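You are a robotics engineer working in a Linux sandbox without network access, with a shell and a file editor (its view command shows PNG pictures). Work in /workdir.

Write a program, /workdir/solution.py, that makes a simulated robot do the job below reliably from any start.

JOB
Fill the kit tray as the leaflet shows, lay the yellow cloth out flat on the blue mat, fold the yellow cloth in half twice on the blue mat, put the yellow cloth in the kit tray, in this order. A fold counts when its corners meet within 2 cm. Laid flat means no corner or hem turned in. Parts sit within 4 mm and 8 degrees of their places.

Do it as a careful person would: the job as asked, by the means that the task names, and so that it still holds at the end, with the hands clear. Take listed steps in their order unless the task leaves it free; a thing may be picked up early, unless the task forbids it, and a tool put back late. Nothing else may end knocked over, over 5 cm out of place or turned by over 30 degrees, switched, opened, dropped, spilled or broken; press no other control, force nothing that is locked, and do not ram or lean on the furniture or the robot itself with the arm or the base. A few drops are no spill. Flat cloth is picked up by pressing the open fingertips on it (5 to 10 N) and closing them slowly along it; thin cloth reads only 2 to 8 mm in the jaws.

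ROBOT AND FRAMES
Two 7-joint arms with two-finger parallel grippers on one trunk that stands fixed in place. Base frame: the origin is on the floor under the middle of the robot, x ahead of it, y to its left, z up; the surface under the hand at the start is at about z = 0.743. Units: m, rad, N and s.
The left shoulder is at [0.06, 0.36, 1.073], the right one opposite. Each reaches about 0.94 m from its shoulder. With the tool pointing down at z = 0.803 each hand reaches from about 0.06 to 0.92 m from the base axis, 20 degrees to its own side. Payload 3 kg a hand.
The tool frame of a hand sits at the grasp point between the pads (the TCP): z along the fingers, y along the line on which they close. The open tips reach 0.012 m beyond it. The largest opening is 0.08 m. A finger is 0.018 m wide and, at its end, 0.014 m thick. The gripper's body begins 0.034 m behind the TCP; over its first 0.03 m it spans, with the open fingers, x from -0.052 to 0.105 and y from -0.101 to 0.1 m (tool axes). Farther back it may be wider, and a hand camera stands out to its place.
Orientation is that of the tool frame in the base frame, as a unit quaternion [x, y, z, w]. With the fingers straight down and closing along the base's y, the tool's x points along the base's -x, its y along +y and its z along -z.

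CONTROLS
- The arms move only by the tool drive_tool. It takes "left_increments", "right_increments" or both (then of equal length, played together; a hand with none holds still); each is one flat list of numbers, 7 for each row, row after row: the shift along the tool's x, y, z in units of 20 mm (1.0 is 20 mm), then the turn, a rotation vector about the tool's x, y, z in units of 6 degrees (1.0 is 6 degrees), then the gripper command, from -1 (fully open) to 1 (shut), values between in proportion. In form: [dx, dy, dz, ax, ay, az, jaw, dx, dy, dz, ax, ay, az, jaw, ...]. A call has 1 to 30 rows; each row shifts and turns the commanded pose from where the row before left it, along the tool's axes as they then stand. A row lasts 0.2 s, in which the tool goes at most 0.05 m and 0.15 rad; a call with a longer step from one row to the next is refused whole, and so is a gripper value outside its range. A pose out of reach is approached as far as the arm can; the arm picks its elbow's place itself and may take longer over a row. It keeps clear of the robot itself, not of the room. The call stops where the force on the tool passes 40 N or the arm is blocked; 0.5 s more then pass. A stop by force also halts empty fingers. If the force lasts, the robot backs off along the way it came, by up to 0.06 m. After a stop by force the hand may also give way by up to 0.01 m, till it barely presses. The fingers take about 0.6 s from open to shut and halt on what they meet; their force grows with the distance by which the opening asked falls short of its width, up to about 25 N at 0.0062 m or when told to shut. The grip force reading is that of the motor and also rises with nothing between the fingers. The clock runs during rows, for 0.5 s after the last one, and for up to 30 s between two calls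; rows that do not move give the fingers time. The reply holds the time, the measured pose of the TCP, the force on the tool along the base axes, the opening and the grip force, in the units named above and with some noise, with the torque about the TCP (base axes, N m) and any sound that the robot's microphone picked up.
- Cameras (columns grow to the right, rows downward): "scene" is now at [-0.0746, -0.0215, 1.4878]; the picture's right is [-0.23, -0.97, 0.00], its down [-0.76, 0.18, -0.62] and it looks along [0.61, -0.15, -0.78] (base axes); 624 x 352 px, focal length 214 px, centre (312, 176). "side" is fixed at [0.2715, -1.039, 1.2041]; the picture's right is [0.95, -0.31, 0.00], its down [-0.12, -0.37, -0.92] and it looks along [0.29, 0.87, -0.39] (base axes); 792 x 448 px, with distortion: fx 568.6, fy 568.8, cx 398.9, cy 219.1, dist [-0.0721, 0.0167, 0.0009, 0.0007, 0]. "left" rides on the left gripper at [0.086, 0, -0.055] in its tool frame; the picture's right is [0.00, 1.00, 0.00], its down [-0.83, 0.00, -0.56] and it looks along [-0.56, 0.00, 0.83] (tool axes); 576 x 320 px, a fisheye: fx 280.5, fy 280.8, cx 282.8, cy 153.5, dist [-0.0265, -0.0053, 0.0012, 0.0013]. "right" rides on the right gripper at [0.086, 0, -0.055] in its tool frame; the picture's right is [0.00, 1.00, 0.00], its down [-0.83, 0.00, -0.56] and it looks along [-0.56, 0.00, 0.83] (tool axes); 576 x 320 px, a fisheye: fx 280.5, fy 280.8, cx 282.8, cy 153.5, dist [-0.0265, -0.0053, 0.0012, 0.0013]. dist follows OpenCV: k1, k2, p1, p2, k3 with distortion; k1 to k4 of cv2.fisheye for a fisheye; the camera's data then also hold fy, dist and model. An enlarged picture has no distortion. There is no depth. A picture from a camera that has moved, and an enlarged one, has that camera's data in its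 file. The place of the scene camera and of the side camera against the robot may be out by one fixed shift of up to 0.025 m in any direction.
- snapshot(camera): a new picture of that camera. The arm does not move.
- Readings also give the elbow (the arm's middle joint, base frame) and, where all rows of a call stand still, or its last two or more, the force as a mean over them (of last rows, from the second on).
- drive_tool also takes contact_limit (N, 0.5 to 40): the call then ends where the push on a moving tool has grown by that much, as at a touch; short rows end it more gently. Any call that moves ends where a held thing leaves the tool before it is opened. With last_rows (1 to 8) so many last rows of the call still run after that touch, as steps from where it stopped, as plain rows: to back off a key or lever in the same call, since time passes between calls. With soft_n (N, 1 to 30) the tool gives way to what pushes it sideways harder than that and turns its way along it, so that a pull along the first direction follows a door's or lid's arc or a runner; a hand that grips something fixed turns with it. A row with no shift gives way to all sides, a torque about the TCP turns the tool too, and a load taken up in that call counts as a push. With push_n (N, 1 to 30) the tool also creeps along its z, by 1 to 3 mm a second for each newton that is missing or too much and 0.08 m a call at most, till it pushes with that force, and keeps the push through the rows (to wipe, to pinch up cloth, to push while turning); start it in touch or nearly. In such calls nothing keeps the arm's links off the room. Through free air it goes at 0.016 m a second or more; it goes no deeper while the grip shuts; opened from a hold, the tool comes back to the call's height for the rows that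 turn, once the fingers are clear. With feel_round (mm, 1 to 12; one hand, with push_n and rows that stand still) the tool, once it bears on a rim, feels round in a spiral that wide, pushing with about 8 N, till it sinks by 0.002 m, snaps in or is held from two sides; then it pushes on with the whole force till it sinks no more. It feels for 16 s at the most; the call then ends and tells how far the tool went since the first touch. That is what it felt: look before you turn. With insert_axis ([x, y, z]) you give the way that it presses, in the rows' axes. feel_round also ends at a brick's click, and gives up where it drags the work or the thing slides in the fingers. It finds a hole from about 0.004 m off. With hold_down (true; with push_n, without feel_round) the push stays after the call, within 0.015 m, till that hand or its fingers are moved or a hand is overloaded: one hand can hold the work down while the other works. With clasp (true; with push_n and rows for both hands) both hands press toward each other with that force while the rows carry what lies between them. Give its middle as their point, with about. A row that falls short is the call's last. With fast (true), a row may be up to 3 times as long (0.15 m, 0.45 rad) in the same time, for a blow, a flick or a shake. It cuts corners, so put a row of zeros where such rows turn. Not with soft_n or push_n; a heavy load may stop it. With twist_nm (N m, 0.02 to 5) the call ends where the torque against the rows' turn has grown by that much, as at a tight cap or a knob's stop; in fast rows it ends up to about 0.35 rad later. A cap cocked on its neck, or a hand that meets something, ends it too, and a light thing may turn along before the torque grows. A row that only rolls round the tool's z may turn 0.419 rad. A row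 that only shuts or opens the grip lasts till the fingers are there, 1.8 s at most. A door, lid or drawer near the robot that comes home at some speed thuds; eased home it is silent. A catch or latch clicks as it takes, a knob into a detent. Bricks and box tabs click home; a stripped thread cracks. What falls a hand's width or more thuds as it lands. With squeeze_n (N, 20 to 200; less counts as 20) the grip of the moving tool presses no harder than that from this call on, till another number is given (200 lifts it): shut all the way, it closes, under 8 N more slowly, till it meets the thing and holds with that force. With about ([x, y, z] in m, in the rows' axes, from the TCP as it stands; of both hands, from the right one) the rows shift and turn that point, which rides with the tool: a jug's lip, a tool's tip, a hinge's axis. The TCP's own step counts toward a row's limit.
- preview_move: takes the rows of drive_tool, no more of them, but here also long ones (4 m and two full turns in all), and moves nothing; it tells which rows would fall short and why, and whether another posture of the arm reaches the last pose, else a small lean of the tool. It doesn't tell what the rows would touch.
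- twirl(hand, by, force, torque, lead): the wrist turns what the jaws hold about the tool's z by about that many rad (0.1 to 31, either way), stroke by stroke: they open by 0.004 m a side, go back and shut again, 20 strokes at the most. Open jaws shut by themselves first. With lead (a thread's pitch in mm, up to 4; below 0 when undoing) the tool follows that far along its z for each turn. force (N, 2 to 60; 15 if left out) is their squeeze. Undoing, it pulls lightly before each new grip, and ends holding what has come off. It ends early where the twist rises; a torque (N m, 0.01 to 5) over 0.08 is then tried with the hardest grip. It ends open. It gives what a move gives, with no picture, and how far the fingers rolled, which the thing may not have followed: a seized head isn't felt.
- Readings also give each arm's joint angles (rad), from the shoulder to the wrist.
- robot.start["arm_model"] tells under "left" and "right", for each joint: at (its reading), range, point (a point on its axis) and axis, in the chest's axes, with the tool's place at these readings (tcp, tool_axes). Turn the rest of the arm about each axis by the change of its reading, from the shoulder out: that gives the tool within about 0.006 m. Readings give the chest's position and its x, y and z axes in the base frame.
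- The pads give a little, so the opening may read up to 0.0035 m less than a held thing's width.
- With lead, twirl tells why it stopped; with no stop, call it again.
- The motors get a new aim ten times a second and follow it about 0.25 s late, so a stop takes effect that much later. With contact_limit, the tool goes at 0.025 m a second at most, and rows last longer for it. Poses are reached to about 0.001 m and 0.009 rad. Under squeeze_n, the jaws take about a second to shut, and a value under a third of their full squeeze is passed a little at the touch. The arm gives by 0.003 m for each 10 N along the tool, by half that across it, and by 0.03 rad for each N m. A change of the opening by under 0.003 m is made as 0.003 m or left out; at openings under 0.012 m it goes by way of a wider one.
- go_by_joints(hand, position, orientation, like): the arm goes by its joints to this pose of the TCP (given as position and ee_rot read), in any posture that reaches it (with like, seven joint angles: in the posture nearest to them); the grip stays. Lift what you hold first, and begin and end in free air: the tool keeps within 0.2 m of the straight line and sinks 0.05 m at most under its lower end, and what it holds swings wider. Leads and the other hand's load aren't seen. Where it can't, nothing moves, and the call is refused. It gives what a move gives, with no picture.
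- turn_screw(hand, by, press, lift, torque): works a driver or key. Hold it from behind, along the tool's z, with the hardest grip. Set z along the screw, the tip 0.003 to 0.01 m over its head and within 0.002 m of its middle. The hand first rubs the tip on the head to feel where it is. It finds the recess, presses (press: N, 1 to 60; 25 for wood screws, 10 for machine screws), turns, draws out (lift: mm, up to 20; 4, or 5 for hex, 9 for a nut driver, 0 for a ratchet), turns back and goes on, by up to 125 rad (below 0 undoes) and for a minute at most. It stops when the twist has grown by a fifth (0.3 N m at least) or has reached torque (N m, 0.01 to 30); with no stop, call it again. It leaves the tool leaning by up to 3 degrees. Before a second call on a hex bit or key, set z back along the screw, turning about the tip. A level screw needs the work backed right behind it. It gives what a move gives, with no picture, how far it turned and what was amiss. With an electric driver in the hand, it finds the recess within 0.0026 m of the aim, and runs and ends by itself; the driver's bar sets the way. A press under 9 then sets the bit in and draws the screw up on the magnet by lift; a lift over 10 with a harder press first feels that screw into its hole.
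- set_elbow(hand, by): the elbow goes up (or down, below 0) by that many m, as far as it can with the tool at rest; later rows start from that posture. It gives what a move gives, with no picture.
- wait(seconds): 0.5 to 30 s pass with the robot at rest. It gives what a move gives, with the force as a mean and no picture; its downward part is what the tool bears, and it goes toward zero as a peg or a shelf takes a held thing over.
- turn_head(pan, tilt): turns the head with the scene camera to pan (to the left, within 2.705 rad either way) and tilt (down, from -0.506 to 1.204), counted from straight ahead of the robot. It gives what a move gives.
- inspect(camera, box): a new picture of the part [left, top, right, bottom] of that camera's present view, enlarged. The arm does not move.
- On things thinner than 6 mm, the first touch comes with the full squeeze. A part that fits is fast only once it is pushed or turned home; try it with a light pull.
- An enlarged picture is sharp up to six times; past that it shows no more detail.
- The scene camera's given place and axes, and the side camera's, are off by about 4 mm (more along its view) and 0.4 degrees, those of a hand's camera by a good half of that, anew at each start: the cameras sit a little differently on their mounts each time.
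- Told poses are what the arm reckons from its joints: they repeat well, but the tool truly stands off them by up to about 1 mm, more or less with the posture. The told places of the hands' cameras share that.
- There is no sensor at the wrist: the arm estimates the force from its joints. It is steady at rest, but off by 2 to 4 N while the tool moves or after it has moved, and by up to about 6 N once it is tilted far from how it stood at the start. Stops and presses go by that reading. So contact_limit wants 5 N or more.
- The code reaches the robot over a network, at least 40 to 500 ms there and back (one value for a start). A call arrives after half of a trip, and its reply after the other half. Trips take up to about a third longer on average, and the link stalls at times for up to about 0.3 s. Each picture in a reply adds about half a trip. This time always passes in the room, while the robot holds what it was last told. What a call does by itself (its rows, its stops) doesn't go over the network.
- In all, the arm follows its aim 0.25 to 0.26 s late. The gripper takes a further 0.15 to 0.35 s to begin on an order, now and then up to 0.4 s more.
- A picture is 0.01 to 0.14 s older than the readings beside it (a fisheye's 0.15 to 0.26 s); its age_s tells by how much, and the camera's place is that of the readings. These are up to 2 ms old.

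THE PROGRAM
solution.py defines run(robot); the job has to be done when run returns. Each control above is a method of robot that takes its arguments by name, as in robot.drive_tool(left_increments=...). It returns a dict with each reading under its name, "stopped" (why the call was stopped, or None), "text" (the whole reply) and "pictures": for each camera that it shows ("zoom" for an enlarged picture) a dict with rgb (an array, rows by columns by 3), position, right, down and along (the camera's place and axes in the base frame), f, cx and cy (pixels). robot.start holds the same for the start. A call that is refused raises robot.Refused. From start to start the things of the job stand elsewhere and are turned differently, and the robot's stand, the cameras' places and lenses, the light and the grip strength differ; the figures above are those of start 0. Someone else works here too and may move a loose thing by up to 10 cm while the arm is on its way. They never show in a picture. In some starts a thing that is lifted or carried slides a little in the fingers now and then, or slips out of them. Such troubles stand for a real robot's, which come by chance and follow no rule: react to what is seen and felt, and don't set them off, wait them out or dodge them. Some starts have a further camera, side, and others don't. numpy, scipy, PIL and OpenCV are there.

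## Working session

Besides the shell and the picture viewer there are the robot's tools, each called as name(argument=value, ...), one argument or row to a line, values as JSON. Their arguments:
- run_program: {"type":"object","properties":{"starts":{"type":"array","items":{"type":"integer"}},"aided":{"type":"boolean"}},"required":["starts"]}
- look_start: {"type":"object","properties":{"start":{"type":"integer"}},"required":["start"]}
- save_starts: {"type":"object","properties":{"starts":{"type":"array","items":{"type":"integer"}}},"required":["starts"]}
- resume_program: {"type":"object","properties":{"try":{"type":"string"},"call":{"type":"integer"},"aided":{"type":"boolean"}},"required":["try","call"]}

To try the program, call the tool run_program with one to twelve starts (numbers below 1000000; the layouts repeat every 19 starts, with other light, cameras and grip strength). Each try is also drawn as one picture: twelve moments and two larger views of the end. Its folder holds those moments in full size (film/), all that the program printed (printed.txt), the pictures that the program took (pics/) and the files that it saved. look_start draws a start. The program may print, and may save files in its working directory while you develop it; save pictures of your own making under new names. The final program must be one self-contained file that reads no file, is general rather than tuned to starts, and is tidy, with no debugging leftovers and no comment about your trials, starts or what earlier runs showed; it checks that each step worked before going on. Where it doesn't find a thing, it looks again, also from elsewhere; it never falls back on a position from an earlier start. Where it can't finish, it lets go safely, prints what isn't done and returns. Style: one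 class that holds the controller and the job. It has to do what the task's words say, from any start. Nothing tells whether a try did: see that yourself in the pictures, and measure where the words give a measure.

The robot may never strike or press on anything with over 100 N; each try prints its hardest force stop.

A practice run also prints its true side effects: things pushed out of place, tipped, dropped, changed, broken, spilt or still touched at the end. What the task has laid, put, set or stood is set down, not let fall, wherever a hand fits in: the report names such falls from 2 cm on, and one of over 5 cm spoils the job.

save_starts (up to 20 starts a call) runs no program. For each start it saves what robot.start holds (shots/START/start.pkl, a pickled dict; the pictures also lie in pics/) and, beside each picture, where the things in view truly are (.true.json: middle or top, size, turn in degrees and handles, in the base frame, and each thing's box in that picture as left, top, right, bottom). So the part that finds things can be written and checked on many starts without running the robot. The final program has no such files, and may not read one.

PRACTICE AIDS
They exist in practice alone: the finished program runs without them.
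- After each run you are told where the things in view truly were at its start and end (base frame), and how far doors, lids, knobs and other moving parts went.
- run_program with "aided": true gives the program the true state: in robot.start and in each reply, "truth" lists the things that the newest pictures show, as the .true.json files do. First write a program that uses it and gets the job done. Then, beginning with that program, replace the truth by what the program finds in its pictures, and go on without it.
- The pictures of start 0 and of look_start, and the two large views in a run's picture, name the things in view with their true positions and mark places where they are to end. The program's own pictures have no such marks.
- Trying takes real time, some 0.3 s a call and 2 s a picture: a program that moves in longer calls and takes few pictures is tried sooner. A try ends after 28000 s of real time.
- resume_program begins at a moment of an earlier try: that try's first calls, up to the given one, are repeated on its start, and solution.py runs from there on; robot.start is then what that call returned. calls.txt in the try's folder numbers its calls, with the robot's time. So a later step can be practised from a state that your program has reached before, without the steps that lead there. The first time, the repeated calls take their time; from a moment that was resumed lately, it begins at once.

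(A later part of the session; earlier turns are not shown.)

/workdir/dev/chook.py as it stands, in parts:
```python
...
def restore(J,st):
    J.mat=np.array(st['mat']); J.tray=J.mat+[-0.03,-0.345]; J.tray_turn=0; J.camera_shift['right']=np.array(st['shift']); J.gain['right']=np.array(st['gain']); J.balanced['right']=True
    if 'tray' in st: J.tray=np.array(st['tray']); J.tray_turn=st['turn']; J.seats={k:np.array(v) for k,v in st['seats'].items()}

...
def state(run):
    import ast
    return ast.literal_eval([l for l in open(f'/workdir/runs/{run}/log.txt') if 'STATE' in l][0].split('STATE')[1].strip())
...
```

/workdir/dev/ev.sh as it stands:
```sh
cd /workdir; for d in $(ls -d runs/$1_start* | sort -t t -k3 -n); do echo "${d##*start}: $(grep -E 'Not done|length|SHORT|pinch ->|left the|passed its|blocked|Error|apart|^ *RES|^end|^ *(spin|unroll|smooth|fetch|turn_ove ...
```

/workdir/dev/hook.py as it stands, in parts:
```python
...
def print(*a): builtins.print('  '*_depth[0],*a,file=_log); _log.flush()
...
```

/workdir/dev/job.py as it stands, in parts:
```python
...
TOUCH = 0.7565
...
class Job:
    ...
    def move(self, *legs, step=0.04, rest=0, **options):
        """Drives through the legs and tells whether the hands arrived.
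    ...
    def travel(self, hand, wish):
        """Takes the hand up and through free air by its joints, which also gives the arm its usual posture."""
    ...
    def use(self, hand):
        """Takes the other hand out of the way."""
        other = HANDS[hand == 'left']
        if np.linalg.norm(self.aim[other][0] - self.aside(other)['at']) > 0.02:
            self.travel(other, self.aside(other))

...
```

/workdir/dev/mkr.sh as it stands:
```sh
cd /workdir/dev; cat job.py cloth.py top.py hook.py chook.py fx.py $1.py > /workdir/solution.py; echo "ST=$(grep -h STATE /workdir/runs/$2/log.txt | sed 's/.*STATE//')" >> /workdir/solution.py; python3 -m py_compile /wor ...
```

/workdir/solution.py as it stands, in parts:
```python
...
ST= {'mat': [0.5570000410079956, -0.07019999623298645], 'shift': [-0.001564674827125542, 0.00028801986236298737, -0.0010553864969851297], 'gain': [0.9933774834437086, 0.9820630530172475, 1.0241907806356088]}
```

```bash
cd /workdir/dev; cp y.py d4.py; cat >> d4.py <<'E'
def dev(J):
    restore(J,ST); J.use('right')
    for force,pitch in ((7,0),(4,0),(7,10)):
      for x,y,yaw in ((0.39,-0.25,94),(0.388,-0.24,88),(0.4,-0.255,96)):
        J.travel('right',dict(at=[0.5,-0.23,0.95],yaw=0,pitch=0,jaws=0.052)); z=TOUCH+0.0016*(pitch!=0)
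        L=lambda x,r,**k:{'right':dict(at=[x,y,z+r],yaw=yaw,pitch=pitch,roll=-1.2,**k)}
        J.move(L(x,0.13),L(x,0.04),dict(L(x,0.012),step=0.015),dict(L(x,0.0025),step=0.004),step=0.05); a=J.state['right_joint angles']
        r=J.move({'right':{},'rows':5},dict(L(x+0.019,0.0025,jaws=0.014),rows=12),rest=2,push_n=force); print('RES',force,pitch,x,y,r,a,J.state['right_position'],J.state['right_contact_force'])
E
sh mkr.sh d4 104_start51
```

```text
(no output)
```

resume_program(
  try="111_start51",
  call=137,
  aided=true,
)

```text
start 51: the program ran to its end; ended at 446 s after 36 calls; force stops 5, the hardest at 40 N; side effects: none; picture: runs/134_start51/film.png
truly, at the start (base frame, m): green service fuse middle [0.515, 0.286, 0.765], turned -145.0 degrees; red service fuse middle [0.492, 0.34, 0.765], turned 35.0 degrees; blue service fuse middle [0.385, 0.276, 0.765], turned 121.0 degrees; yellow service fuse middle [0.453, 0.168, 0.765], turned 53.0 degrees; purple tape roll middle [0.441, 0.429, 0.749], turned -129.0 degrees; yellow cloth middle [0.649, 0.293, 0.757], its own corners [[0.666, 0.39, 0.741], [0.646, 0.3, 0.741], [0.603, 0.157, 0.741], [0.578, 0.321, 0.742]], 26% lying open; blue mat top [0.56, -0.07, 0.743], turned -90.0 degrees; kit tray top [0.49, -0.415, 0.744], turned -90.0 degrees
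truly, at the end (base frame, m): green service fuse middle [0.558, 0.608, 0.765], turned 135.0 degrees; red service fuse middle [0.502, 0.61, 0.765], turned -20.0 degrees; blue service fuse middle [0.439, 0.609, 0.765], turned 46.0 degrees; yellow service fuse middle [0.381, 0.609, 0.765], turned -16.0 degrees; purple tape roll middle [0.627, 0.608, 0.749], turned 131.0 degrees; yellow cloth middle [0.553, -0.078, 0.745], its own corners [[0.628, -0.225, 0.744], [0.395, -0.044, 0.755], [0.396, -0.038, 0.744], [0.627, -0.221, 0.744]], 52% lying open; blue mat top [0.56, -0.07, 0.743], turned -90.0 degrees; kit tray top [0.49, -0.415, 0.744], turned -90.0 degrees; kit tray middle [0.53, -0.415, 0.76], turned -90.0 degrees
```

```bash
cd /workdir; grep -E "RES|Err|stopped" runs/134*/log.txt | cut -c1-200
```

```text
 ~ 4 {'push_n': 7} stopped in row 8 (right hand): the force on the tool passed its limit at 40 r[0.3913, -0.2496, 0.7556] F[-1.6, -0.4, -2.2] w0.0428
 RES 7 0 0.39 -0.25 False [0.374, 0.307, -0.023, 2.834, 0.087, -0.016, -1.374] [0.3913, -0.2496, 0.7556] [-1.6, -0.4, -2.2]
 RES 7 0 0.388 -0.24 True [0.379, 0.314, -0.019, 2.831, 0.017, -0.024, -1.19] [0.4075, -0.2395, 0.7554] [-3.6, -1.4, 6.6]
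 RES 7 0 0.4 -0.255 True [0.344, 0.321, -0.003, 2.812, 0.154, -0.014, -1.492] [0.4176, -0.2558, 0.7555] [-9.2, 1.5, 8.3]
 RES 4 0 0.39 -0.25 True [0.361, 0.312, -0.005, 2.838, 0.115, -0.031, -1.401] [0.408, -0.2498, 0.7559] [-5.0, 0.1, 4.0]
 ~ 20 {'push_n': 4} stopped in row 8 (right hand): the force on the tool passed its limit at 40 r[0.3899, -0.2404, 0.7557] F[-2.3, -0.9, -1.9] w0.0425
 RES 4 0 0.388 -0.24 False [0.393, 0.312, -0.026, 2.833, 0.038, -0.023, -1.211] [0.3899, -0.2404, 0.7557] [-2.3, -0.9, -1.9]
 RES 4 0 0.4 -0.255 True [0.33, 0.319, -0.016, 2.812, 0.047, -0.01, -1.405] [0.4203, -0.2556, 0.7555] [-1.7, 0.7, 2.9]
 ~ 28 {'push_n': 7} stopped in row 10 (right hand): the force on the tool passed its limit at 4 r[0.3927, -0.249, 0.7568] F[-1.8, 1.1, 2.3] w0.036
 RES 7 10 0.39 -0.25 False [0.642, 0.326, -0.154, 2.693, 1.422, 0.204, -2.552] [0.3927, -0.249, 0.7568] [-1.8, 1.1, 2.3]
 ~ 32 {'push_n': 7} stopped in row 9 (right hand): the force on the tool passed its limit at 40 r[0.3887, -0.2394, 0.7566] F[-2.2, -1.0, -0.1] w0.0428
 RES 7 10 0.388 -0.24 False [0.733, 0.34, -0.206, 2.679, 1.515, 0.206, -2.496] [0.3887, -0.2394, 0.7566] [-2.2, -1.0, -0.1]
 ~ 36 {'push_n': 7} stopped in row 8 (right hand): the force on the tool passed its limit at 40 r[0.4004, -0.2547, 0.757] F[-0.6, -0.1, -0.7] w0.0455
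 RES 7 10 0.4 -0.255 False [0.545, 0.323, -0.094, 2.69, 1.299, 0.192, -2.503] [0.4004, -0.2547, 0.757] [-0.6, -0.1, -0.7]
```

```bash
cd /workdir/dev; sh ev.sh 128 | sed -E 's/ A[0-9]+-[0-9]+[TF]//g; s/ p / /g; s/ p / /g; s/(SHORT )+/S /g; s/turn_over/TO/g; s/unroll/UR/g; s/smooth/SM/g' | cut -c1-900; for s in 65 66 70 71 72 73 74 75; do echo "== $s"; grep -E "VIEW|missing" ../runs/128_start$s/log.txt | sed -E 's/ j3.*//' | awk '/VIEW/{v=$0} /missing/{print v" |"$0}' | grep -E "area 0\.(8[5-9]|9)" | sed -E 's/ +/ /g' | head -12; done
```

```text
65:  start t 272 c 151 unfold L0.251 L0.336 TO3 UR0 SM-1 SM1  flat 0.97 278 393 t 538 c 256  f1 T [7, 22] c 272 S  f2 F [40] c 300  f1 F [9, 20] c 302 S  f2 F [48] c 330  f1 F [12, 16] c 332  f2 F [103] c 359  f1 F [23, 46] c 359 unfold L0.248 L0.352 LOST unfold L0.305 pF[0.0] L0.234 L0.315 TO3 SM-1 SM1  flat 0.98 287 406 t 1159 c 515  f1 T [10, 18] c 531 S  f2 F [48] c 559  f1 F [2, 2] c 561  f2 F [184] c 588  f1 F [71, 75] c 588  Not done: lay out, fold and stow the cloth; check the tray (time). 
66:  start t 329 c 188 unfold L0.264 L0.294 L0.256 L0.251 L0.208 L0.270 unfold L0.346 TO3 SM-1 SM1 TO3 SM-1 SM1  flat 0.97 285 408 t 857 c 404  f1 T [4, 4] c 420 S  f2 F [72] c 447  f1 F [18, 43] c 447 unfold L0.307 L0.296 L0.309 TO3 UR1 UR3 TO3 UR2 TO3 UR1 UR3 TO3 UR2 TO3  Not done: lay out, fold and stow the cloth; check the tray (time). 
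67: LOST  start t 280 c 172 unfold L0.329 UR2 SM-1 SM1  flat 0.98 286 404 t 465 c 250  f1 T [7, 8] c 266 S  f2 T [38] c 295  f1 F [0, 4] c 297  f2 F [181] c 326  f1 F [9, 82] c 326 unfold L0.335 TO0 spin0 TO3 SM-1  flat 0.97 288 409 t 816 c 406  f1 T [3, 3] c 422 S  f2 T [12] c 451  f3 T [10] c 471  done t 956 
68: LOST  start t 250 c 140 unfold LOST L0.218 L0.244 L0.337 TO3 FORCE UR3 SM-1 SM1  flat 0.98 289 407 t 524 c 261  f1 T [3, 8] c 277  f2 F [85] c 305  f1 F [6, 8] c 305  f2 F [162] c 333  f1 F [24, 38] c 333 unfold L0.308 L0.342 unfold L0.338 unfold L0.240 L0.252 L0.271 L0.216 L0.285 L0.261 unfold L0.248 L0.232 LOST L0.235 L0.208 L0.312 LOST  Not done: lay out, fold and stow the cloth; check the tray (time). 
69: LOST S  Not done: fill the tray; lay out, fold and stow the cloth; check the tray (the yellow part could not be put in its place). S 
70: LOST LOST LOST  start t 348 c 188 unfold L0.247 L0.335 TO3 UR2 TO3 UR3 SM-1 SM1  flat 0.99 286 406 t 673 c 321  f1 T [3, 10] c 337  f2 T [21] c 365 LOST fetch unfold L0.299 L0.275 L0.259 L0.173 L0.188 L0.322 FORCE TO3 TO3 UR1 TO3 TO3 UR1 TO3 TO3 UR1 SM-1  flat 0.98 286 405 t 1480 c 648  f1 T [7, 18] c 664  f2 F [96] c 691  f1 F [52, 54] c 691  Not done: lay out, fold and stow the cloth; check the tray (time). 
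71:  start t 227 c 127 unfold LOST L0.250 L0.283 L0.351 unfold L0.335 TO3 FORCE UR0 FORCE UR2 TO3 FORCE UR1 TO3 FORCE UR0 SM-1 SM1 TO3 FORCE UR1 TO3 FORCE UR0 UR2 TO3 FORCE UR1 TO3 FORCE UR0 SM-1 SM1 TO3 FORCE SM-1  flat 0.99 280 404 t 1108 c 498  f1 T [8, 16] c 514 BLOCK  f2 F [285] c 537  f1 F [6, 16] c 537 pF[0.0]  f2 F [280] c 555  f1 F [6, 16] c 555 pF[0.0]  f2 F [274] c 573  f1 F [6, 16] c 573 pF[0.0]  f2 F [262] c 591  f1 F [5, 16] c 591  Not done: lay out, fold and stow the cloth; check the tray (time). 
72:  start t 334 c 186 unfold L0.333 unfold L0.295 LOST L0.302 L0.348 TO0 spin0 TO3 UR3 SM-1 SM1 TO3 SM-1 SM1  flat 0.98 283 392 t 850 c 392  f1 T [5, 10] c 410  f2 F [115] c 438  f1 F [15, 16] c 438 S  f2 F [101] c 465  f1 F [15, 33] c 465 unfold L0.268 L0.275 L0.376 TO0 spin0 TO3 SM-1 SM1  flat 0.97 282 398 t 1306 c 585  f1 T [13, 31] c 601  Not done: lay out, fold and stow the cloth; check the tray (time). 
73: LOST  start t 452 c 225 unfold L0.279 L0.298 L0.293 L0.274 L0.248 L0.239 unfold FORCE L0.232 pF[0.0] L0.299 L0.312 LOST unfold L0.241 L0.256 L0.239 L0.215 pF[0.0] L0.254 L0.366 TO3 TO3 SM-1 SM1  flat 0.98 289 410 t 1352 c 557  f1 T [6, 9] c 575  f2 F [75] c 603  f1 F [4, 40] c 603  Not done: lay out, fold and stow the cloth; check the tray (time). 
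74:  start t 229 c 124 unfold L0.246 L0.295 pF[0.0] L0.258 pF[0.0] L0.204 L0.240 L0.225 unfold FORCE L0.269 L0.266 L0.293 L0.290 unfold L0.345 TO3 FORCE SM-1 FORCE SM1 TO3 FORCE SM-1 FORCE SM1 TO3 SM-1 SM1  flat 0.97 291 409 t 1052 c 464  f1 T [6, 7] c 480  f2 F [46] c 508  f1 F [3, 9] c 510  f2 F [177] c 537  f1 F [40, 77] c 537 unfold L0.258 L0.282 L0.266 L0.215 L0.233 L0.234  Not done: lay out, fold and stow the cloth; check the tray (time). 
75:  start t 291 c 176 unfold LOST L0.255 L0.311 unfold L0.278 L0.307 unfold L0.294 L0.322 TO3 TO3 SM-1 SM1 TO3 TO2 spin2 TO3 SM-1 SM1  flat 0.96 289 408 t 954 c 451  f1 T [1, 10] c 467  f2 F [43] c 495  f1 F [11, 11] c 497  f2 F [203] c 524  f1 F [12, 57] c 524 unfold L0.159 L0.229 L0.339  Not done: lay out, fold and stow the cloth; check the tray (time). 
76:  start t 259 c 147 unfold L0.312 TO3 SM-1 SM1 TO3 SM-1 SM1  flat 1.0 289 409 t 554 c 266  f1 T [6, 8] c 282 S  f2 T [15] c 313 LOST fetch unfold L0.304 L0.280 L0.277 L0.239 L0.300 TO0 spin0 TO0 spin0 TO2 UR2 TO3 TO3 UR2 SM-1 UR0 TO3 UR3 SM-1 SM1  flat 0.95 277 390 t 1355 c 594  f1 F [17, 21] c 610 S  f2 F [143] c 639  f1 F [21, 59] c 639  Not done: lay out, fold and stow the cloth; check the tray (time). 
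== 65
 VIEW 7 tu3 c=230 area 0.948 (0.97, [287, 281, 296, 279, 414, 393], 0.755) | missing [12. 2. 2. 1.] sides [289. 295. 288. 277.] [398. 414.]
 VIEW 8 un0 c=238 area 0.944 (0.97, [287, 279, 296, 278, 414, 391], 0.754) | missing [11. 1. 2. 0.] sides [290. 294. 288. 275.] [397. 413.]
 VIEW 9 sm-1 c=247 area 0.949 (0.98, [291, 277, 294, 284, 417, 394], 0.755) | missing [6. 1. 2. 2.] sides [278. 293. 292. 292.] [400. 416.]
 VIEW 10 sm1 c=256 area 0.949 (0.97, [291, 279, 297, 278, 416, 393], 0.754) | missing [7. 2. 2. 1.] sides [280. 297. 290. 287.] [400. 415.]
 VIEW 24 tu3 c=497 area 0.921 (0.95, [281, 285, 293, 286, 415, 394], 0.757) | missing [6. 1. 3. 4.] sides [280. 278. 288. 287.] [388. 412.]
 VIEW 25 sm-1 c=506 area 0.939 (0.98, [288, 291, 296, 292, 420, 405], 0.757) | missing [ 5. -1. 4. 4.] sides [287. 283. 292. 290.] [399. 416.]
 VIEW 26 sm1 c=515 area 0.945 (0.98, [293, 287, 294, 295, 420, 406], 0.754) | missing [4. 4. 2. 3.] sides [289. 290. 291. 285.] [401. 416.]
== 66
 VIEW 14 tu3 c=352 area 0.917 (0.96, [274, 287, 289, 288, 413, 392], 0.759) | missing [5. 3. 7. 4.] sides [285. 280. 282. 273.] [382. 409.]
 VIEW 15 sm-1 c=361 area 0.919 (0.97, [289, 285, 288, 292, 418, 398], 0.755) | missing [5. 3. 6. 5.] sides [285. 278. 286. 283.] [388. 413.]
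 VIEW 16 sm1 c=370 area 0.919 (0.97, [285, 292, 289, 293, 418, 401], 0.755) | missing [ 5. -1. 6. 4.] sides [286. 286. 287. 280.] [390. 414.]
 VIEW 17 tu3 c=386 area 0.904 (0.93, [277, 292, 284, 293, 418, 392], 0.759) | missing [ 2. 3. -0. 5.] sides [284. 275. 288. 288.] [411. 391.]
 VIEW 18 sm-1 c=395 area 0.930 (0.97, [281, 297, 285, 295, 417, 401], 0.759) | missing [ 3. 3. -1. 1.] sides [286. 279. 291. 293.] [411. 401.]
 VIEW 19 sm1 c=404 area 0.943 (0.97, [293, 294, 285, 296, 418, 408], 0.76) | missing [ 4. -2. 5. 1.] sides [286. 292. 290. 290.] [409. 409.]
 VIEW 28 tu3 c=542 area 0.904 (0.95, [286, 264, 280, 268, 414, 361], 0.762) | missing [ 5. 12. 9. 21.] sides [282. 282. 288. 257.] [407. 377.]
 VIEW 29 un1 c=550 area 0.910 (0.95, [289, 264, 280, 267, 413, 363], 0.762) | missing [ 5. 12. 8. 20.] sides [280. 286. 287. 259.] [407. 379.]
 VIEW 30 un3 c=560 area 0.912 (0.96, [289, 286, 280, 284, 413, 392], 0.762) | missing [ 4. 11. 8. 5.] sides [281. 285. 283. 281.] [407. 393.]
 VIEW 31 tu3 c=576 area 0.930 (0.96, [293, 276, 291, 279, 416, 389], 0.756) | missing [ 7. 3. 20. 1.] sides [287. 288. 260. 288.] [384. 410.]
 VIEW 32 un2 c=586 area 0.931 (0.96, [293, 276, 291, 279, 416, 389], 0.756) | missing [ 8. 2. 22. 1.] sides [288. 288. 262. 287.] [384. 410.]
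 VIEW 33 tu3 c=602 area 0.902 (0.95, [278, 281, 274, 276, 415, 368], 0.764) | missing [ 3. 15. 8. 19.] sides [276. 279. 262. 294.] [408. 377.]
== 70
 VIEW 6 un c=251 area 0.855 (0.9, [277, 266, 250, 265, 405, 340], 0.766) | missing [10. 14. 18. 18.] sides [246. 274. 278. 261.] [399. 348.]
 VIEW 7 tu3 c=267 area 0.931 (0.98, [289, 271, 288, 277, 413, 382], 0.757) | missing [ 2. -0. 19. 5.] sides [283. 273. 288. 288.] [389. 410.]
 VIEW 8 un2 c=277 area 0.931 (0.97, [289, 273, 288, 282, 413, 387], 0.761) | missing [ 2. -0. 18. 6.] sides [284. 273. 288. 285.] [389. 410.]
 VIEW 9 tu3 c=293 area 0.931 (0.98, [284, 281, 287, 279, 416, 383], 0.762) | missing [ 2. 7. 8. 13.] sides [284. 281. 285. 277.] [409. 387.]
 VIEW 10 un3 c=303 area 0.934 (0.98, [284, 290, 287, 288, 416, 396], 0.757) | missing [2. 7. 8. 4.] sides [286. 281. 285. 287.] [410. 396.]
 VIEW 11 sm-1 c=312 area 0.943 (0.99, [287, 290, 288, 289, 416, 400], 0.758) | missing [2. 7. 7. 5.] sides [285. 284. 285. 290.] [410. 399.]
 VIEW 12 sm1 c=321 area 0.942 (0.99, [295, 286, 289, 292, 416, 406], 0.758) | missing [2. 1. 7. 6.] sides [287. 292. 287. 286.] [410. 406.]
 VIEW 27 tu3 c=534 area 0.864 (0.92, [276, 261, 275, 280, 391, 382], 0.767) | missing [15. 1. -1. 10.] sides [251. 282. 272. 282.] [378. 390.]
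 VIEW 28 tu3 c=551 area 0.905 (0.95, [294, 263, 289, 261, 406, 375], 0.755) | missing [ 5. 22. -2. -0.] sides [264. 258. 284. 291.] [402. 372.]
 VIEW 29 un1 c=559 area 0.909 (0.96, [293, 263, 288, 263, 406, 375], 0.757) | missing [ 5. 23. -3. 1.] sides [265. 259. 282. 290.] [402. 372.]
 VIEW 30 tu3 c=575 area 0.884 (0.94, [271, 270, 287, 271, 401, 376], 0.759) | missing [16. 0. -1. 2.] sides [245. 282. 285. 286.] [378. 398.]
 VIEW 31 tu3 c=591 area 0.899 (0.95, [286, 267, 283, 268, 411, 368], 0.762) | missing [ 2. 19. 0. 5.] sides [261. 284. 276. 286.] [406. 377.]
== 71
 VIEW 11 tu3 c=267 area 0.916 (0.94, [283, 266, 287, 260, 410, 363], 0.76) | missing [18. 4. 14. 7.] sides [258. 287. 279. 278.] [373. 406.]
 VIEW 12 un0 c=275 area 0.917 (0.95, [283, 273, 287, 265, 410, 373], 0.758) | missing [20. 3. 13. 7.] sides [260. 285. 280. 279.] [374. 405.]
 VIEW 13 un2 c=285 area 0.918 (0.95, [288, 272, 288, 265, 410, 376], 0.758) | missing [19. 3. 12. 7.] sides [260. 285. 284. 278.] [377. 405.]
 VIEW 14 tu3 c=300 area 0.919 (0.96, [287, 278, 290, 269, 417, 376], 0.755) | missing [ 5. 17. -0. 6.] sides [260. 287. 291. 288.] [417. 378.]
 VIEW 15 un1 c=308 area 0.918 (0.96, [287, 278, 290, 269, 417, 376], 0.755) | missing [ 5. 17. 1. 6.] sides [261. 287. 290. 288.] [417. 378.]
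 VIEW 16 tu3 c=325 area 0.930 (0.96, [290, 279, 289, 274, 416, 383], 0.757) | missing [17. 1. 6. 2.] sides [277. 287. 285. 275.] [380. 414.]
 VIEW 17 un0 c=333 area 0.930 (0.96, [290, 278, 289, 275, 416, 383], 0.757) | missing [21. 0. 6. 3.] sides [264. 287. 284. 289.] [380. 414.]
 VIEW 18 sm-1 c=342 area 0.938 (0.98, [293, 277, 291, 282, 418, 390], 0.757) | missing [15. -0. 5. 4.] sides [276. 289. 288. 282.] [387. 415.]
 VIEW 19 sm1 c=351 area 0.948 (0.98, [293, 280, 295, 279, 418, 392], 0.755) | missing [18. 1. 6. 3.] sides [278. 292. 289. 276.] [388. 415.]
 VIEW 20 tu3 c=367 area 0.948 (0.98, [290, 286, 294, 278, 417, 395], 0.756) | missing [ 3. 16. 2. 2.] sides [277. 281. 292. 293.] [417. 391.]
 VIEW 21 un1 c=375 area 0.946 (0.98, [290, 286, 294, 276, 417, 393], 0.756) | missing [ 3. 15. 2. 3.] sides [276. 282. 292. 294.] [416. 392.]
 VIEW 22 tu3 c=390 area 0.936 (0.97, [288, 285, 290, 280, 416, 392], 0.758) | missing [17. 1. 12. 5.] sides [281. 286. 285. 283.] [389. 414.]
== 72
 VIEW 12 tu3 c=330 area 0.903 (0.95, [271, 282, 275, 279, 412, 370], 0.765) | missing [ 6. 3. 0. 29.] sides [280. 281. 266. 273.] [406. 371.]
 VIEW 13 un3 c=340 area 0.907 (0.96, [272, 282, 275, 278, 412, 370], 0.765) | missing [ 5. 3. -0. 17.] sides [279. 281. 281. 270.] [405. 380.]
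 VIEW 14 sm-1 c=349 area 0.906 (0.96, [279, 281, 276, 280, 415, 374], 0.765) | missing [ 4. 2. 0. 13.] sides [282. 281. 270. 286.] [406. 384.]
 VIEW 15 sm1 c=358 area 0.911 (0.97, [276, 280, 278, 280, 412, 376], 0.756) | missing [ 3. 9. 2. 13.] sides [275. 284. 283. 274.] [403. 386.]
 VIEW 16 tu3 c=374 area 0.909 (0.97, [279, 289, 277, 284, 414, 383], 0.762) | missing [ 5. 1. -4. 3.] sides [281. 287. 278. 284.] [391. 408.]
 VIEW 17 sm-1 c=383 area 0.921 (0.98, [281, 290, 280, 285, 413, 390], 0.76) | missing [ 5. -1. -1. 5.] sides [283. 287. 281. 286.] [396. 408.]
 VIEW 18 sm1 c=392 area 0.918 (0.98, [286, 286, 283, 287, 415, 392], 0.757) | missing [5. 5. 0. 5.] sides [283. 288. 281. 282.] [394. 408.]
 VIEW 29 tu3 c=567 area 0.892 (0.95, [281, 286, 274, 284, 410, 385], 0.761) | missing [3. 3. 6. 7.] sides [281. 281. 283. 268.] [403. 384.]
 VIEW 30 sm-1 c=576 area 0.894 (0.94, [283, 290, 285, 280, 412, 393], 0.758) | missing [7. 2. 6. 4.] sides [285. 275. 278. 284.] [403. 391.]
 VIEW 31 sm1 c=585 area 0.915 (0.97, [284, 291, 282, 293, 415, 398], 0.758) | missing [5. 4. 1. 5.] sides [285. 290. 279. 279.] [407. 393.]
== 73
 VIEW 23 un c=506 area 0.862 (0.89, [277, 268, 247, 286, 390, 372], 0.762) | missing [6. 5. 0. 3.] sides [278. 241. 273. 283.] [392. 366.]
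 VIEW 24 tu3 c=521 area 0.911 (0.94, [281, 282, 269, 281, 396, 391], 0.762) | missing [-6. -2. 5. 4.] sides [277. 276. 287. 272.] [390. 396.]
 VIEW 25 tu3 c=539 area 0.923 (0.96, [286, 292, 275, 286, 413, 392], 0.76) | missing [ 0. 7. -3. 4.] sides [287. 272. 291. 282.] [410. 391.]
 VIEW 26 sm-1 c=548 area 0.945 (0.98, [289, 293, 279, 294, 416, 401], 0.76) | missing [ 1. 7. -4. 2.] sides [289. 275. 294. 293.] [415. 399.]
 VIEW 27 sm1 c=557 area 0.937 (0.98, [290, 293, 289, 290, 412, 410], 0.755) | missing [ 1. -1. 1. 2.] sides [290. 285. 291. 289.] [410. 407.]
== 74
 VIEW 20 tu3 c=378 area 0.925 (0.94, [276, 289, 280, 269, 397, 391], 0.769) | missing [4. 5. 5. 7.] sides [287. 276. 287. 271.] [390. 402.]
 VIEW 21 sm-1 c=387 area 0.929 (0.95, [282, 289, 280, 277, 406, 392], 0.762) | missing [4. 5. 5. 5.] sides [287. 276. 283. 283.] [391. 408.]
 VIEW 22 sm1 c=396 area 0.952 (0.97, [282, 289, 291, 276, 408, 398], 0.762) | missing [5. 5. 4. 5.] sides [290. 291. 281. 282.] [397. 411.]
 VIEW 23 tu3 c=412 area 0.914 (0.94, [293, 290, 290, 281, 421, 395], 0.754) | missing [ 1. 3. -8. 1.] sides [290. 280. 290. 292.] [418. 395.]
 VIEW 24 sm-1 c=421 area 0.914 (0.94, [293, 291, 290, 281, 421, 395], 0.754) | missing [ 1. 3. -8. 1.] sides [291. 280. 291. 289.] [418. 395.]
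 VIEW 25 sm1 c=430 area 0.935 (0.96, [292, 290, 287, 290, 415, 404], 0.755) | missing [0. 1. 3. 1.] sides [289. 289. 293. 287.] [414. 405.]
 VIEW 26 tu3 c=446 area 0.939 (0.96, [296, 292, 285, 290, 417, 405], 0.756) | missing [-4. 2. 8. 1.] sides [292. 281. 294. 291.] [403. 415.]
 VIEW 27 sm-1 c=455 area 0.947 (0.97, [297, 293, 285, 296, 419, 409], 0.756) | missing [0. 1. 7. 2.] sides [291. 281. 296. 296.] [406. 417.]
 VIEW 28 sm1 c=464 area 0.962 (0.97, [295, 294, 291, 292, 419, 409], 0.753) | missing [-1. 4. 2. -0.] sides [292. 290. 292. 293.] [407. 419.]
== 75
 VIEW 16 tu3 c=374 area 0.873 (0.92, [287, 267, 281, 266, 384, 395], 0.759) | missing [2. 9. 3. 2.] sides [280. 277. 268. 273.] [390. 386.]
 VIEW 17 sm-1 c=383 area 0.886 (0.93, [289, 272, 284, 268, 387, 400], 0.758) | missing [1. 9. 1. 1.] sides [283. 282. 268. 277.] [392. 392.]
 VIEW 18 sm1 c=392 area 0.893 (0.95, [290, 286, 292, 265, 393, 408], 0.758) | missing [2. 6. 7. 2.] sides [283. 285. 279. 272.] [392. 398.]
 VIEW 21 tu3 c=433 area 0.911 (0.95, [289, 280, 292, 285, 413, 397], 0.755) | missing [ 6. -0. 4. -0.] sides [286. 276. 281. 289.] [394. 406.]
 VIEW 22 sm-1 c=442 area 0.936 (0.97, [294, 287, 294, 290, 416, 408], 0.756) | missing [ 5. -0. 5. 1.] sides [291. 281. 286. 291.] [404. 408.]
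 VIEW 23 sm1 c=451 area 0.927 (0.96, [289, 292, 293, 289, 415, 408], 0.754) | missing [4. 5. 0. 2.] sides [286. 287. 286. 284.] [403. 406.]
```

```bash
cd /workdir/runs; for s in 70 76 67; do echo == $s; grep -A22 -m1 -E "^ *stow" 128_start$s/log.txt | cut -c1-230; done; echo; grep -B6 -A8 -m1 "blocked" 128_start71/log.txt | cut -c1-230;  for s in 65 66 67 76; do grep -m3 SHORT 128_start$s/log.txt | cut -c1-260; done
```

```text
== 70
 stow arr(292, 2) t=783 c=367
   ~ 373 {'push_n': 6} stopped in row 12 (right hand): the held thing left the tool; the commanded r[0.6044, -0.0791, 0.7581] F[-0.4, -0.8, 0.5] w0.0132
   pinch -> True [0.0017]
   DBG up [0.0017] 22 150 z2 | 19 149 z2 | 8 146 z0 | 5 122 z21
   DBG down [0.0017] -14 155 z35 | -16 155 z33 | -27 155 z22 | -29 125 z24
 VIEW 15 sm1 c=385 area 0.245 (0.26, [2, 29, 11, 33, 13, 32], 0.778) j3 0.024 -0.075
 VIEW 16 sm1 c=388 area 0.175 (0.26, [2, 29, 11, 33, 13, 32], 0.778) j3 0.024 0.515
 VIEW 17 sm1 c=391 area 0.244 (0.26, [2, 29, 11, 33, 13, 32], 0.778) j3 0.024 0.047
 missing [ 1.  6.  7. 11.] sides [143. 147. 138. 127.] [197. 195.]
 hems {}
 fetch arr(285, 2) t=820 c=391
   ~ 393 {'push_n': 9}  r[0.486, -0.3608, 0.7587] F[0.5, -2.4, 8.6] w0.014
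   pinch -> True [0.002]
 ~ 399 {'contact_limit': 12}  r[0.533, 0.0601, 0.7742] F[0.6, 0.3, 0.3] w0.002
 VIEW 18 sm1 c=405 area 0.344 (0.38, [172, 170, 165, 124, 76, 296], 0.789) j3 0.024 0.483
 missing [10. 40.  1. 21.] sides [ 46. 206. 149. 259.] [212. 280.]
 hems {}
 unfold arr(365, 2) t=851 c=405
   ~ 408 {'push_n': 9}  l[0.5276, -0.1704, 0.7564] F[-0.8, 0.7, 8.8] w0.0126
   pinch -> True [0.0022]
   VIEW 19 sm1 c=416 area 0.362 (0.38, [196, 219, 188, 139, 83, 300], 0.791) j3 0.354 0.567
   length 0.2994878965356107
   ~ 421 {'push_n': 9}  l[0.623, 0.1301, 0.7563] F[-1.8, 1.4, 8.9] w0.0137
== 76
 stow arr(293, 2) t=685 c=315
   ~ 321 {'push_n': 6} stopped in row 12 (right hand): the held thing left the tool; the commanded r[0.6279, -0.1214, 0.758] F[0.2, 2.4, -0.2] w0.0119
   pinch -> True [0.0017]
   DBG up [0.0017] -11 146 z2 | -7 132 z4 | 4 152 z3 | 2 148 z4
   DBG down [0.0017] -38 155 z19 | -40 134 z8 | -25 155 z31 | -26 154 z29
 VIEW 14 sm1 c=333 area 0.246 (0.26, [20, 2, 25, 13, 14, 23], 0.775) j3 -0.005 -0.148
 VIEW 15 sm1 c=336 area 0.179 (0.26, [20, 2, 25, 13, 14, 23], 0.775) j3 -0.005 0.271
 VIEW 16 sm1 c=339 area 0.247 (0.26, [20, 2, 25, 13, 14, 23], 0.775) j3 -0.005 -0.131
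 missing [ 1.  8.  3. 10.] sides [142. 146. 143. 128.] [199. 196.]
 hems {}
 fetch arr(287, 2) t=721 c=339
   ~ 341 {'push_n': 9}  r[0.5736, -0.4121, 0.7584] F[-1.4, 3.6, 9.7] w0.0139
   pinch -> True [0.0023]
 ~ 347 {'contact_limit': 12}  r[0.5766, 0.0099, 0.774] F[-0.9, 4.1, -0.8] w0.0023
 VIEW 17 sm1 c=353 area 0.309 (0.33, [182, 118, 159, 69, 165, 196], 0.78) j3 -0.005 0.274
 missing [-23. 103.  30.  -4.] sides [130. 196.  69. 228.] [222. 239.]
 hems {3: 0.234}
 unfold arr(349, 2) t=752 c=353
   ~ 356 {'push_n': 9}  l[0.5459, 0.0188, 0.7561] F[-4.1, 1.1, 9.3] w0.0142
   pinch -> True [0.002]
   VIEW 18 sm1 c=364 area 0.359 (0.4, [160, 251, 203, 145, 158, 303], 0.793) j3 0.253 0.571
   length 0.30467507282349177
   ~ 369 {'push_n': 9}  l[0.457, 0.1254, 0.7538] F[-0.9, 0.0, 9.1] w0.0125
== 67
 stow arr(291, 2) t=920 c=453
   ~ 459 {'push_n': 6}  r[0.6119, -0.1567, 0.7576] F[2.1, -1.6, 4.9] w0.0139
   pinch -> True [0.0044]
   DBG up [0.0041] -49 120 z0 | -56 110 z0 | -50 115 z20 | -52 119 z0
   DBG down [0.0043] -60 136 z4 | -61 135 z4 | -55 129 z26 | -63 136 z5
 VIEW 21 sm-1 c=471 area 0.247 (0.26, [1, 11, 8, 3, 9, 2], 0.77) j3 0.024 -0.309
 folded 3 0.1518 0.1523 0.963 [ 3. -1.  3.  5.] [145. 149. 153. 152.]
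 RES f3 T [10] c 471
 CORNERS 3 0 2 z4 | -1 1 z4 | 4 -5 z26 | -3 2 z5
 RES done t 956
 check_kit t=956 c=473
   peak ([0.6393, -0.5291],1.014)
   peak ([0.6382, -0.4933],1.033)
   peak ([0.64, -0.4602],1.032)
   peak ([0.6394, -0.427],1.048)
   peak ([0.6401, -0.5864],0.7344)
 end t 972.0 calls 489 real 1695

 RES f1 T [8, 16] c 514
 CORNERS 1 -112 94 z0 | -112 85 z8 | 117 -96 z6 | 108 -82 z6
 second_fold arr(441, 2) t=1156 c=518
   ~ 522 {'push_n': 9}  l[0.5238, -0.0751, 0.7567] F[-1.5, 3.5, 9.8] w0.0169
   jam [0.0061]
   pinch -> True [0.0036]
   ~ 527 {} stopped in row 10 (left hand): the arm was blocked (arm near the other arm) l[0.5242, -0.0765, 0.7962] F[0.0, -0.4, -2.0] w0.0036 r[0.4409, -0.1805, 0.8106] F[0.8, 0.6, -1.2] w0.036
 ~ 528 {'contact_limit': 12}  l[0.5234, -0.0773, 0.7753] F[0.0, 0.3, 0.6] w0.0036
 VIEW 34 sm-1 c=537 area 0.422 (0.45, [6, 16, 281, 269, 285, 265], 0.776) j3 0.003 0.291
 folded 2 0.1673 0.2849 0.797 [ 3.  3. -1.  3.] [289. 147. 226. 145.]
 RES f2 F [285] c 537
 CORNERS 2 -107 88 z0 | -107 82 z8 | 113 -91 z7 | 102 -79 z6
 folded 1 0.1673 0.2849 0.797 [ 3.  3. -1.  3.] [289. 147. 226. 145.]
 RES f1 F [6, 16] c 537
 CORNERS 1 -107 88 z0 | -107 82 z8 | 113 -91 z7 | 102 -79 z6
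   SHORT {left:{at:(0.6568,-0.06599,0.7645),yaw:-126.1,roll:0},right:{at:(0.5832,-0.167,0.7645),yaw:53.92,roll:0}} [0.6484, -0.0595, 0.7759] [0.5841, -0.1658, 0.7645]
   SHORT {left:{at:(0.6923,-0.08226,0.7633)},right:{at:(0.6443,-0.1975,0.7633)}} [0.642, -0.0579, 0.7639] [0.6009, -0.177, 0.7601]
   SHORT {left:{at:(0.657,-0.06541,0.7645),yaw:-125.9,roll:0},right:{at:(0.583,-0.1676,0.7645),yaw:54.07,roll:0}} [0.6483, -0.0596, 0.7739] [0.5836, -0.1673, 0.7653]
 SHORT {right:{at:(0.5138,-0.02671,0.9),jaws:0}} [0.5895, 0.073, 0.8364] [0.5132, -0.0263, 0.8826]
   SHORT {left:{at:(0.6742,-0.1266,0.9)},right:{at:(0.5952,-0.2241,0.9)}} [0.6746, -0.126, 0.8822] [0.5956, -0.2245, 0.8986]
   SHORT {left:{at:(0.6722,-0.1217,0.9)},right:{at:(0.6012,-0.2243,0.9)}} [0.6739, -0.1216, 0.8804] [0.6003, -0.2239, 0.8978]
   SHORT {left:{at:(0.6584,-0.06967,0.7645),yaw:-127.9,roll:0},right:{at:(0.5816,-0.1683,0.7645),yaw:52.11,roll:0}} [0.6503, -0.0649, 0.7723] [0.5814, -0.1688, 0.765]
   SHORT {left:{at:(0.6947,-0.0993,0.9)},right:{at:(0.6272,-0.2036,0.9)}} [0.6948, -0.0997, 0.8711] [0.6263, -0.2031, 0.898]
   SHORT {left:{at:(0.7027,-0.1033,0.9)},right:{at:(0.6285,-0.2032,0.9)}} [0.7035, -0.1036, 0.8798] [0.6267, -0.2033, 0.8967]
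```

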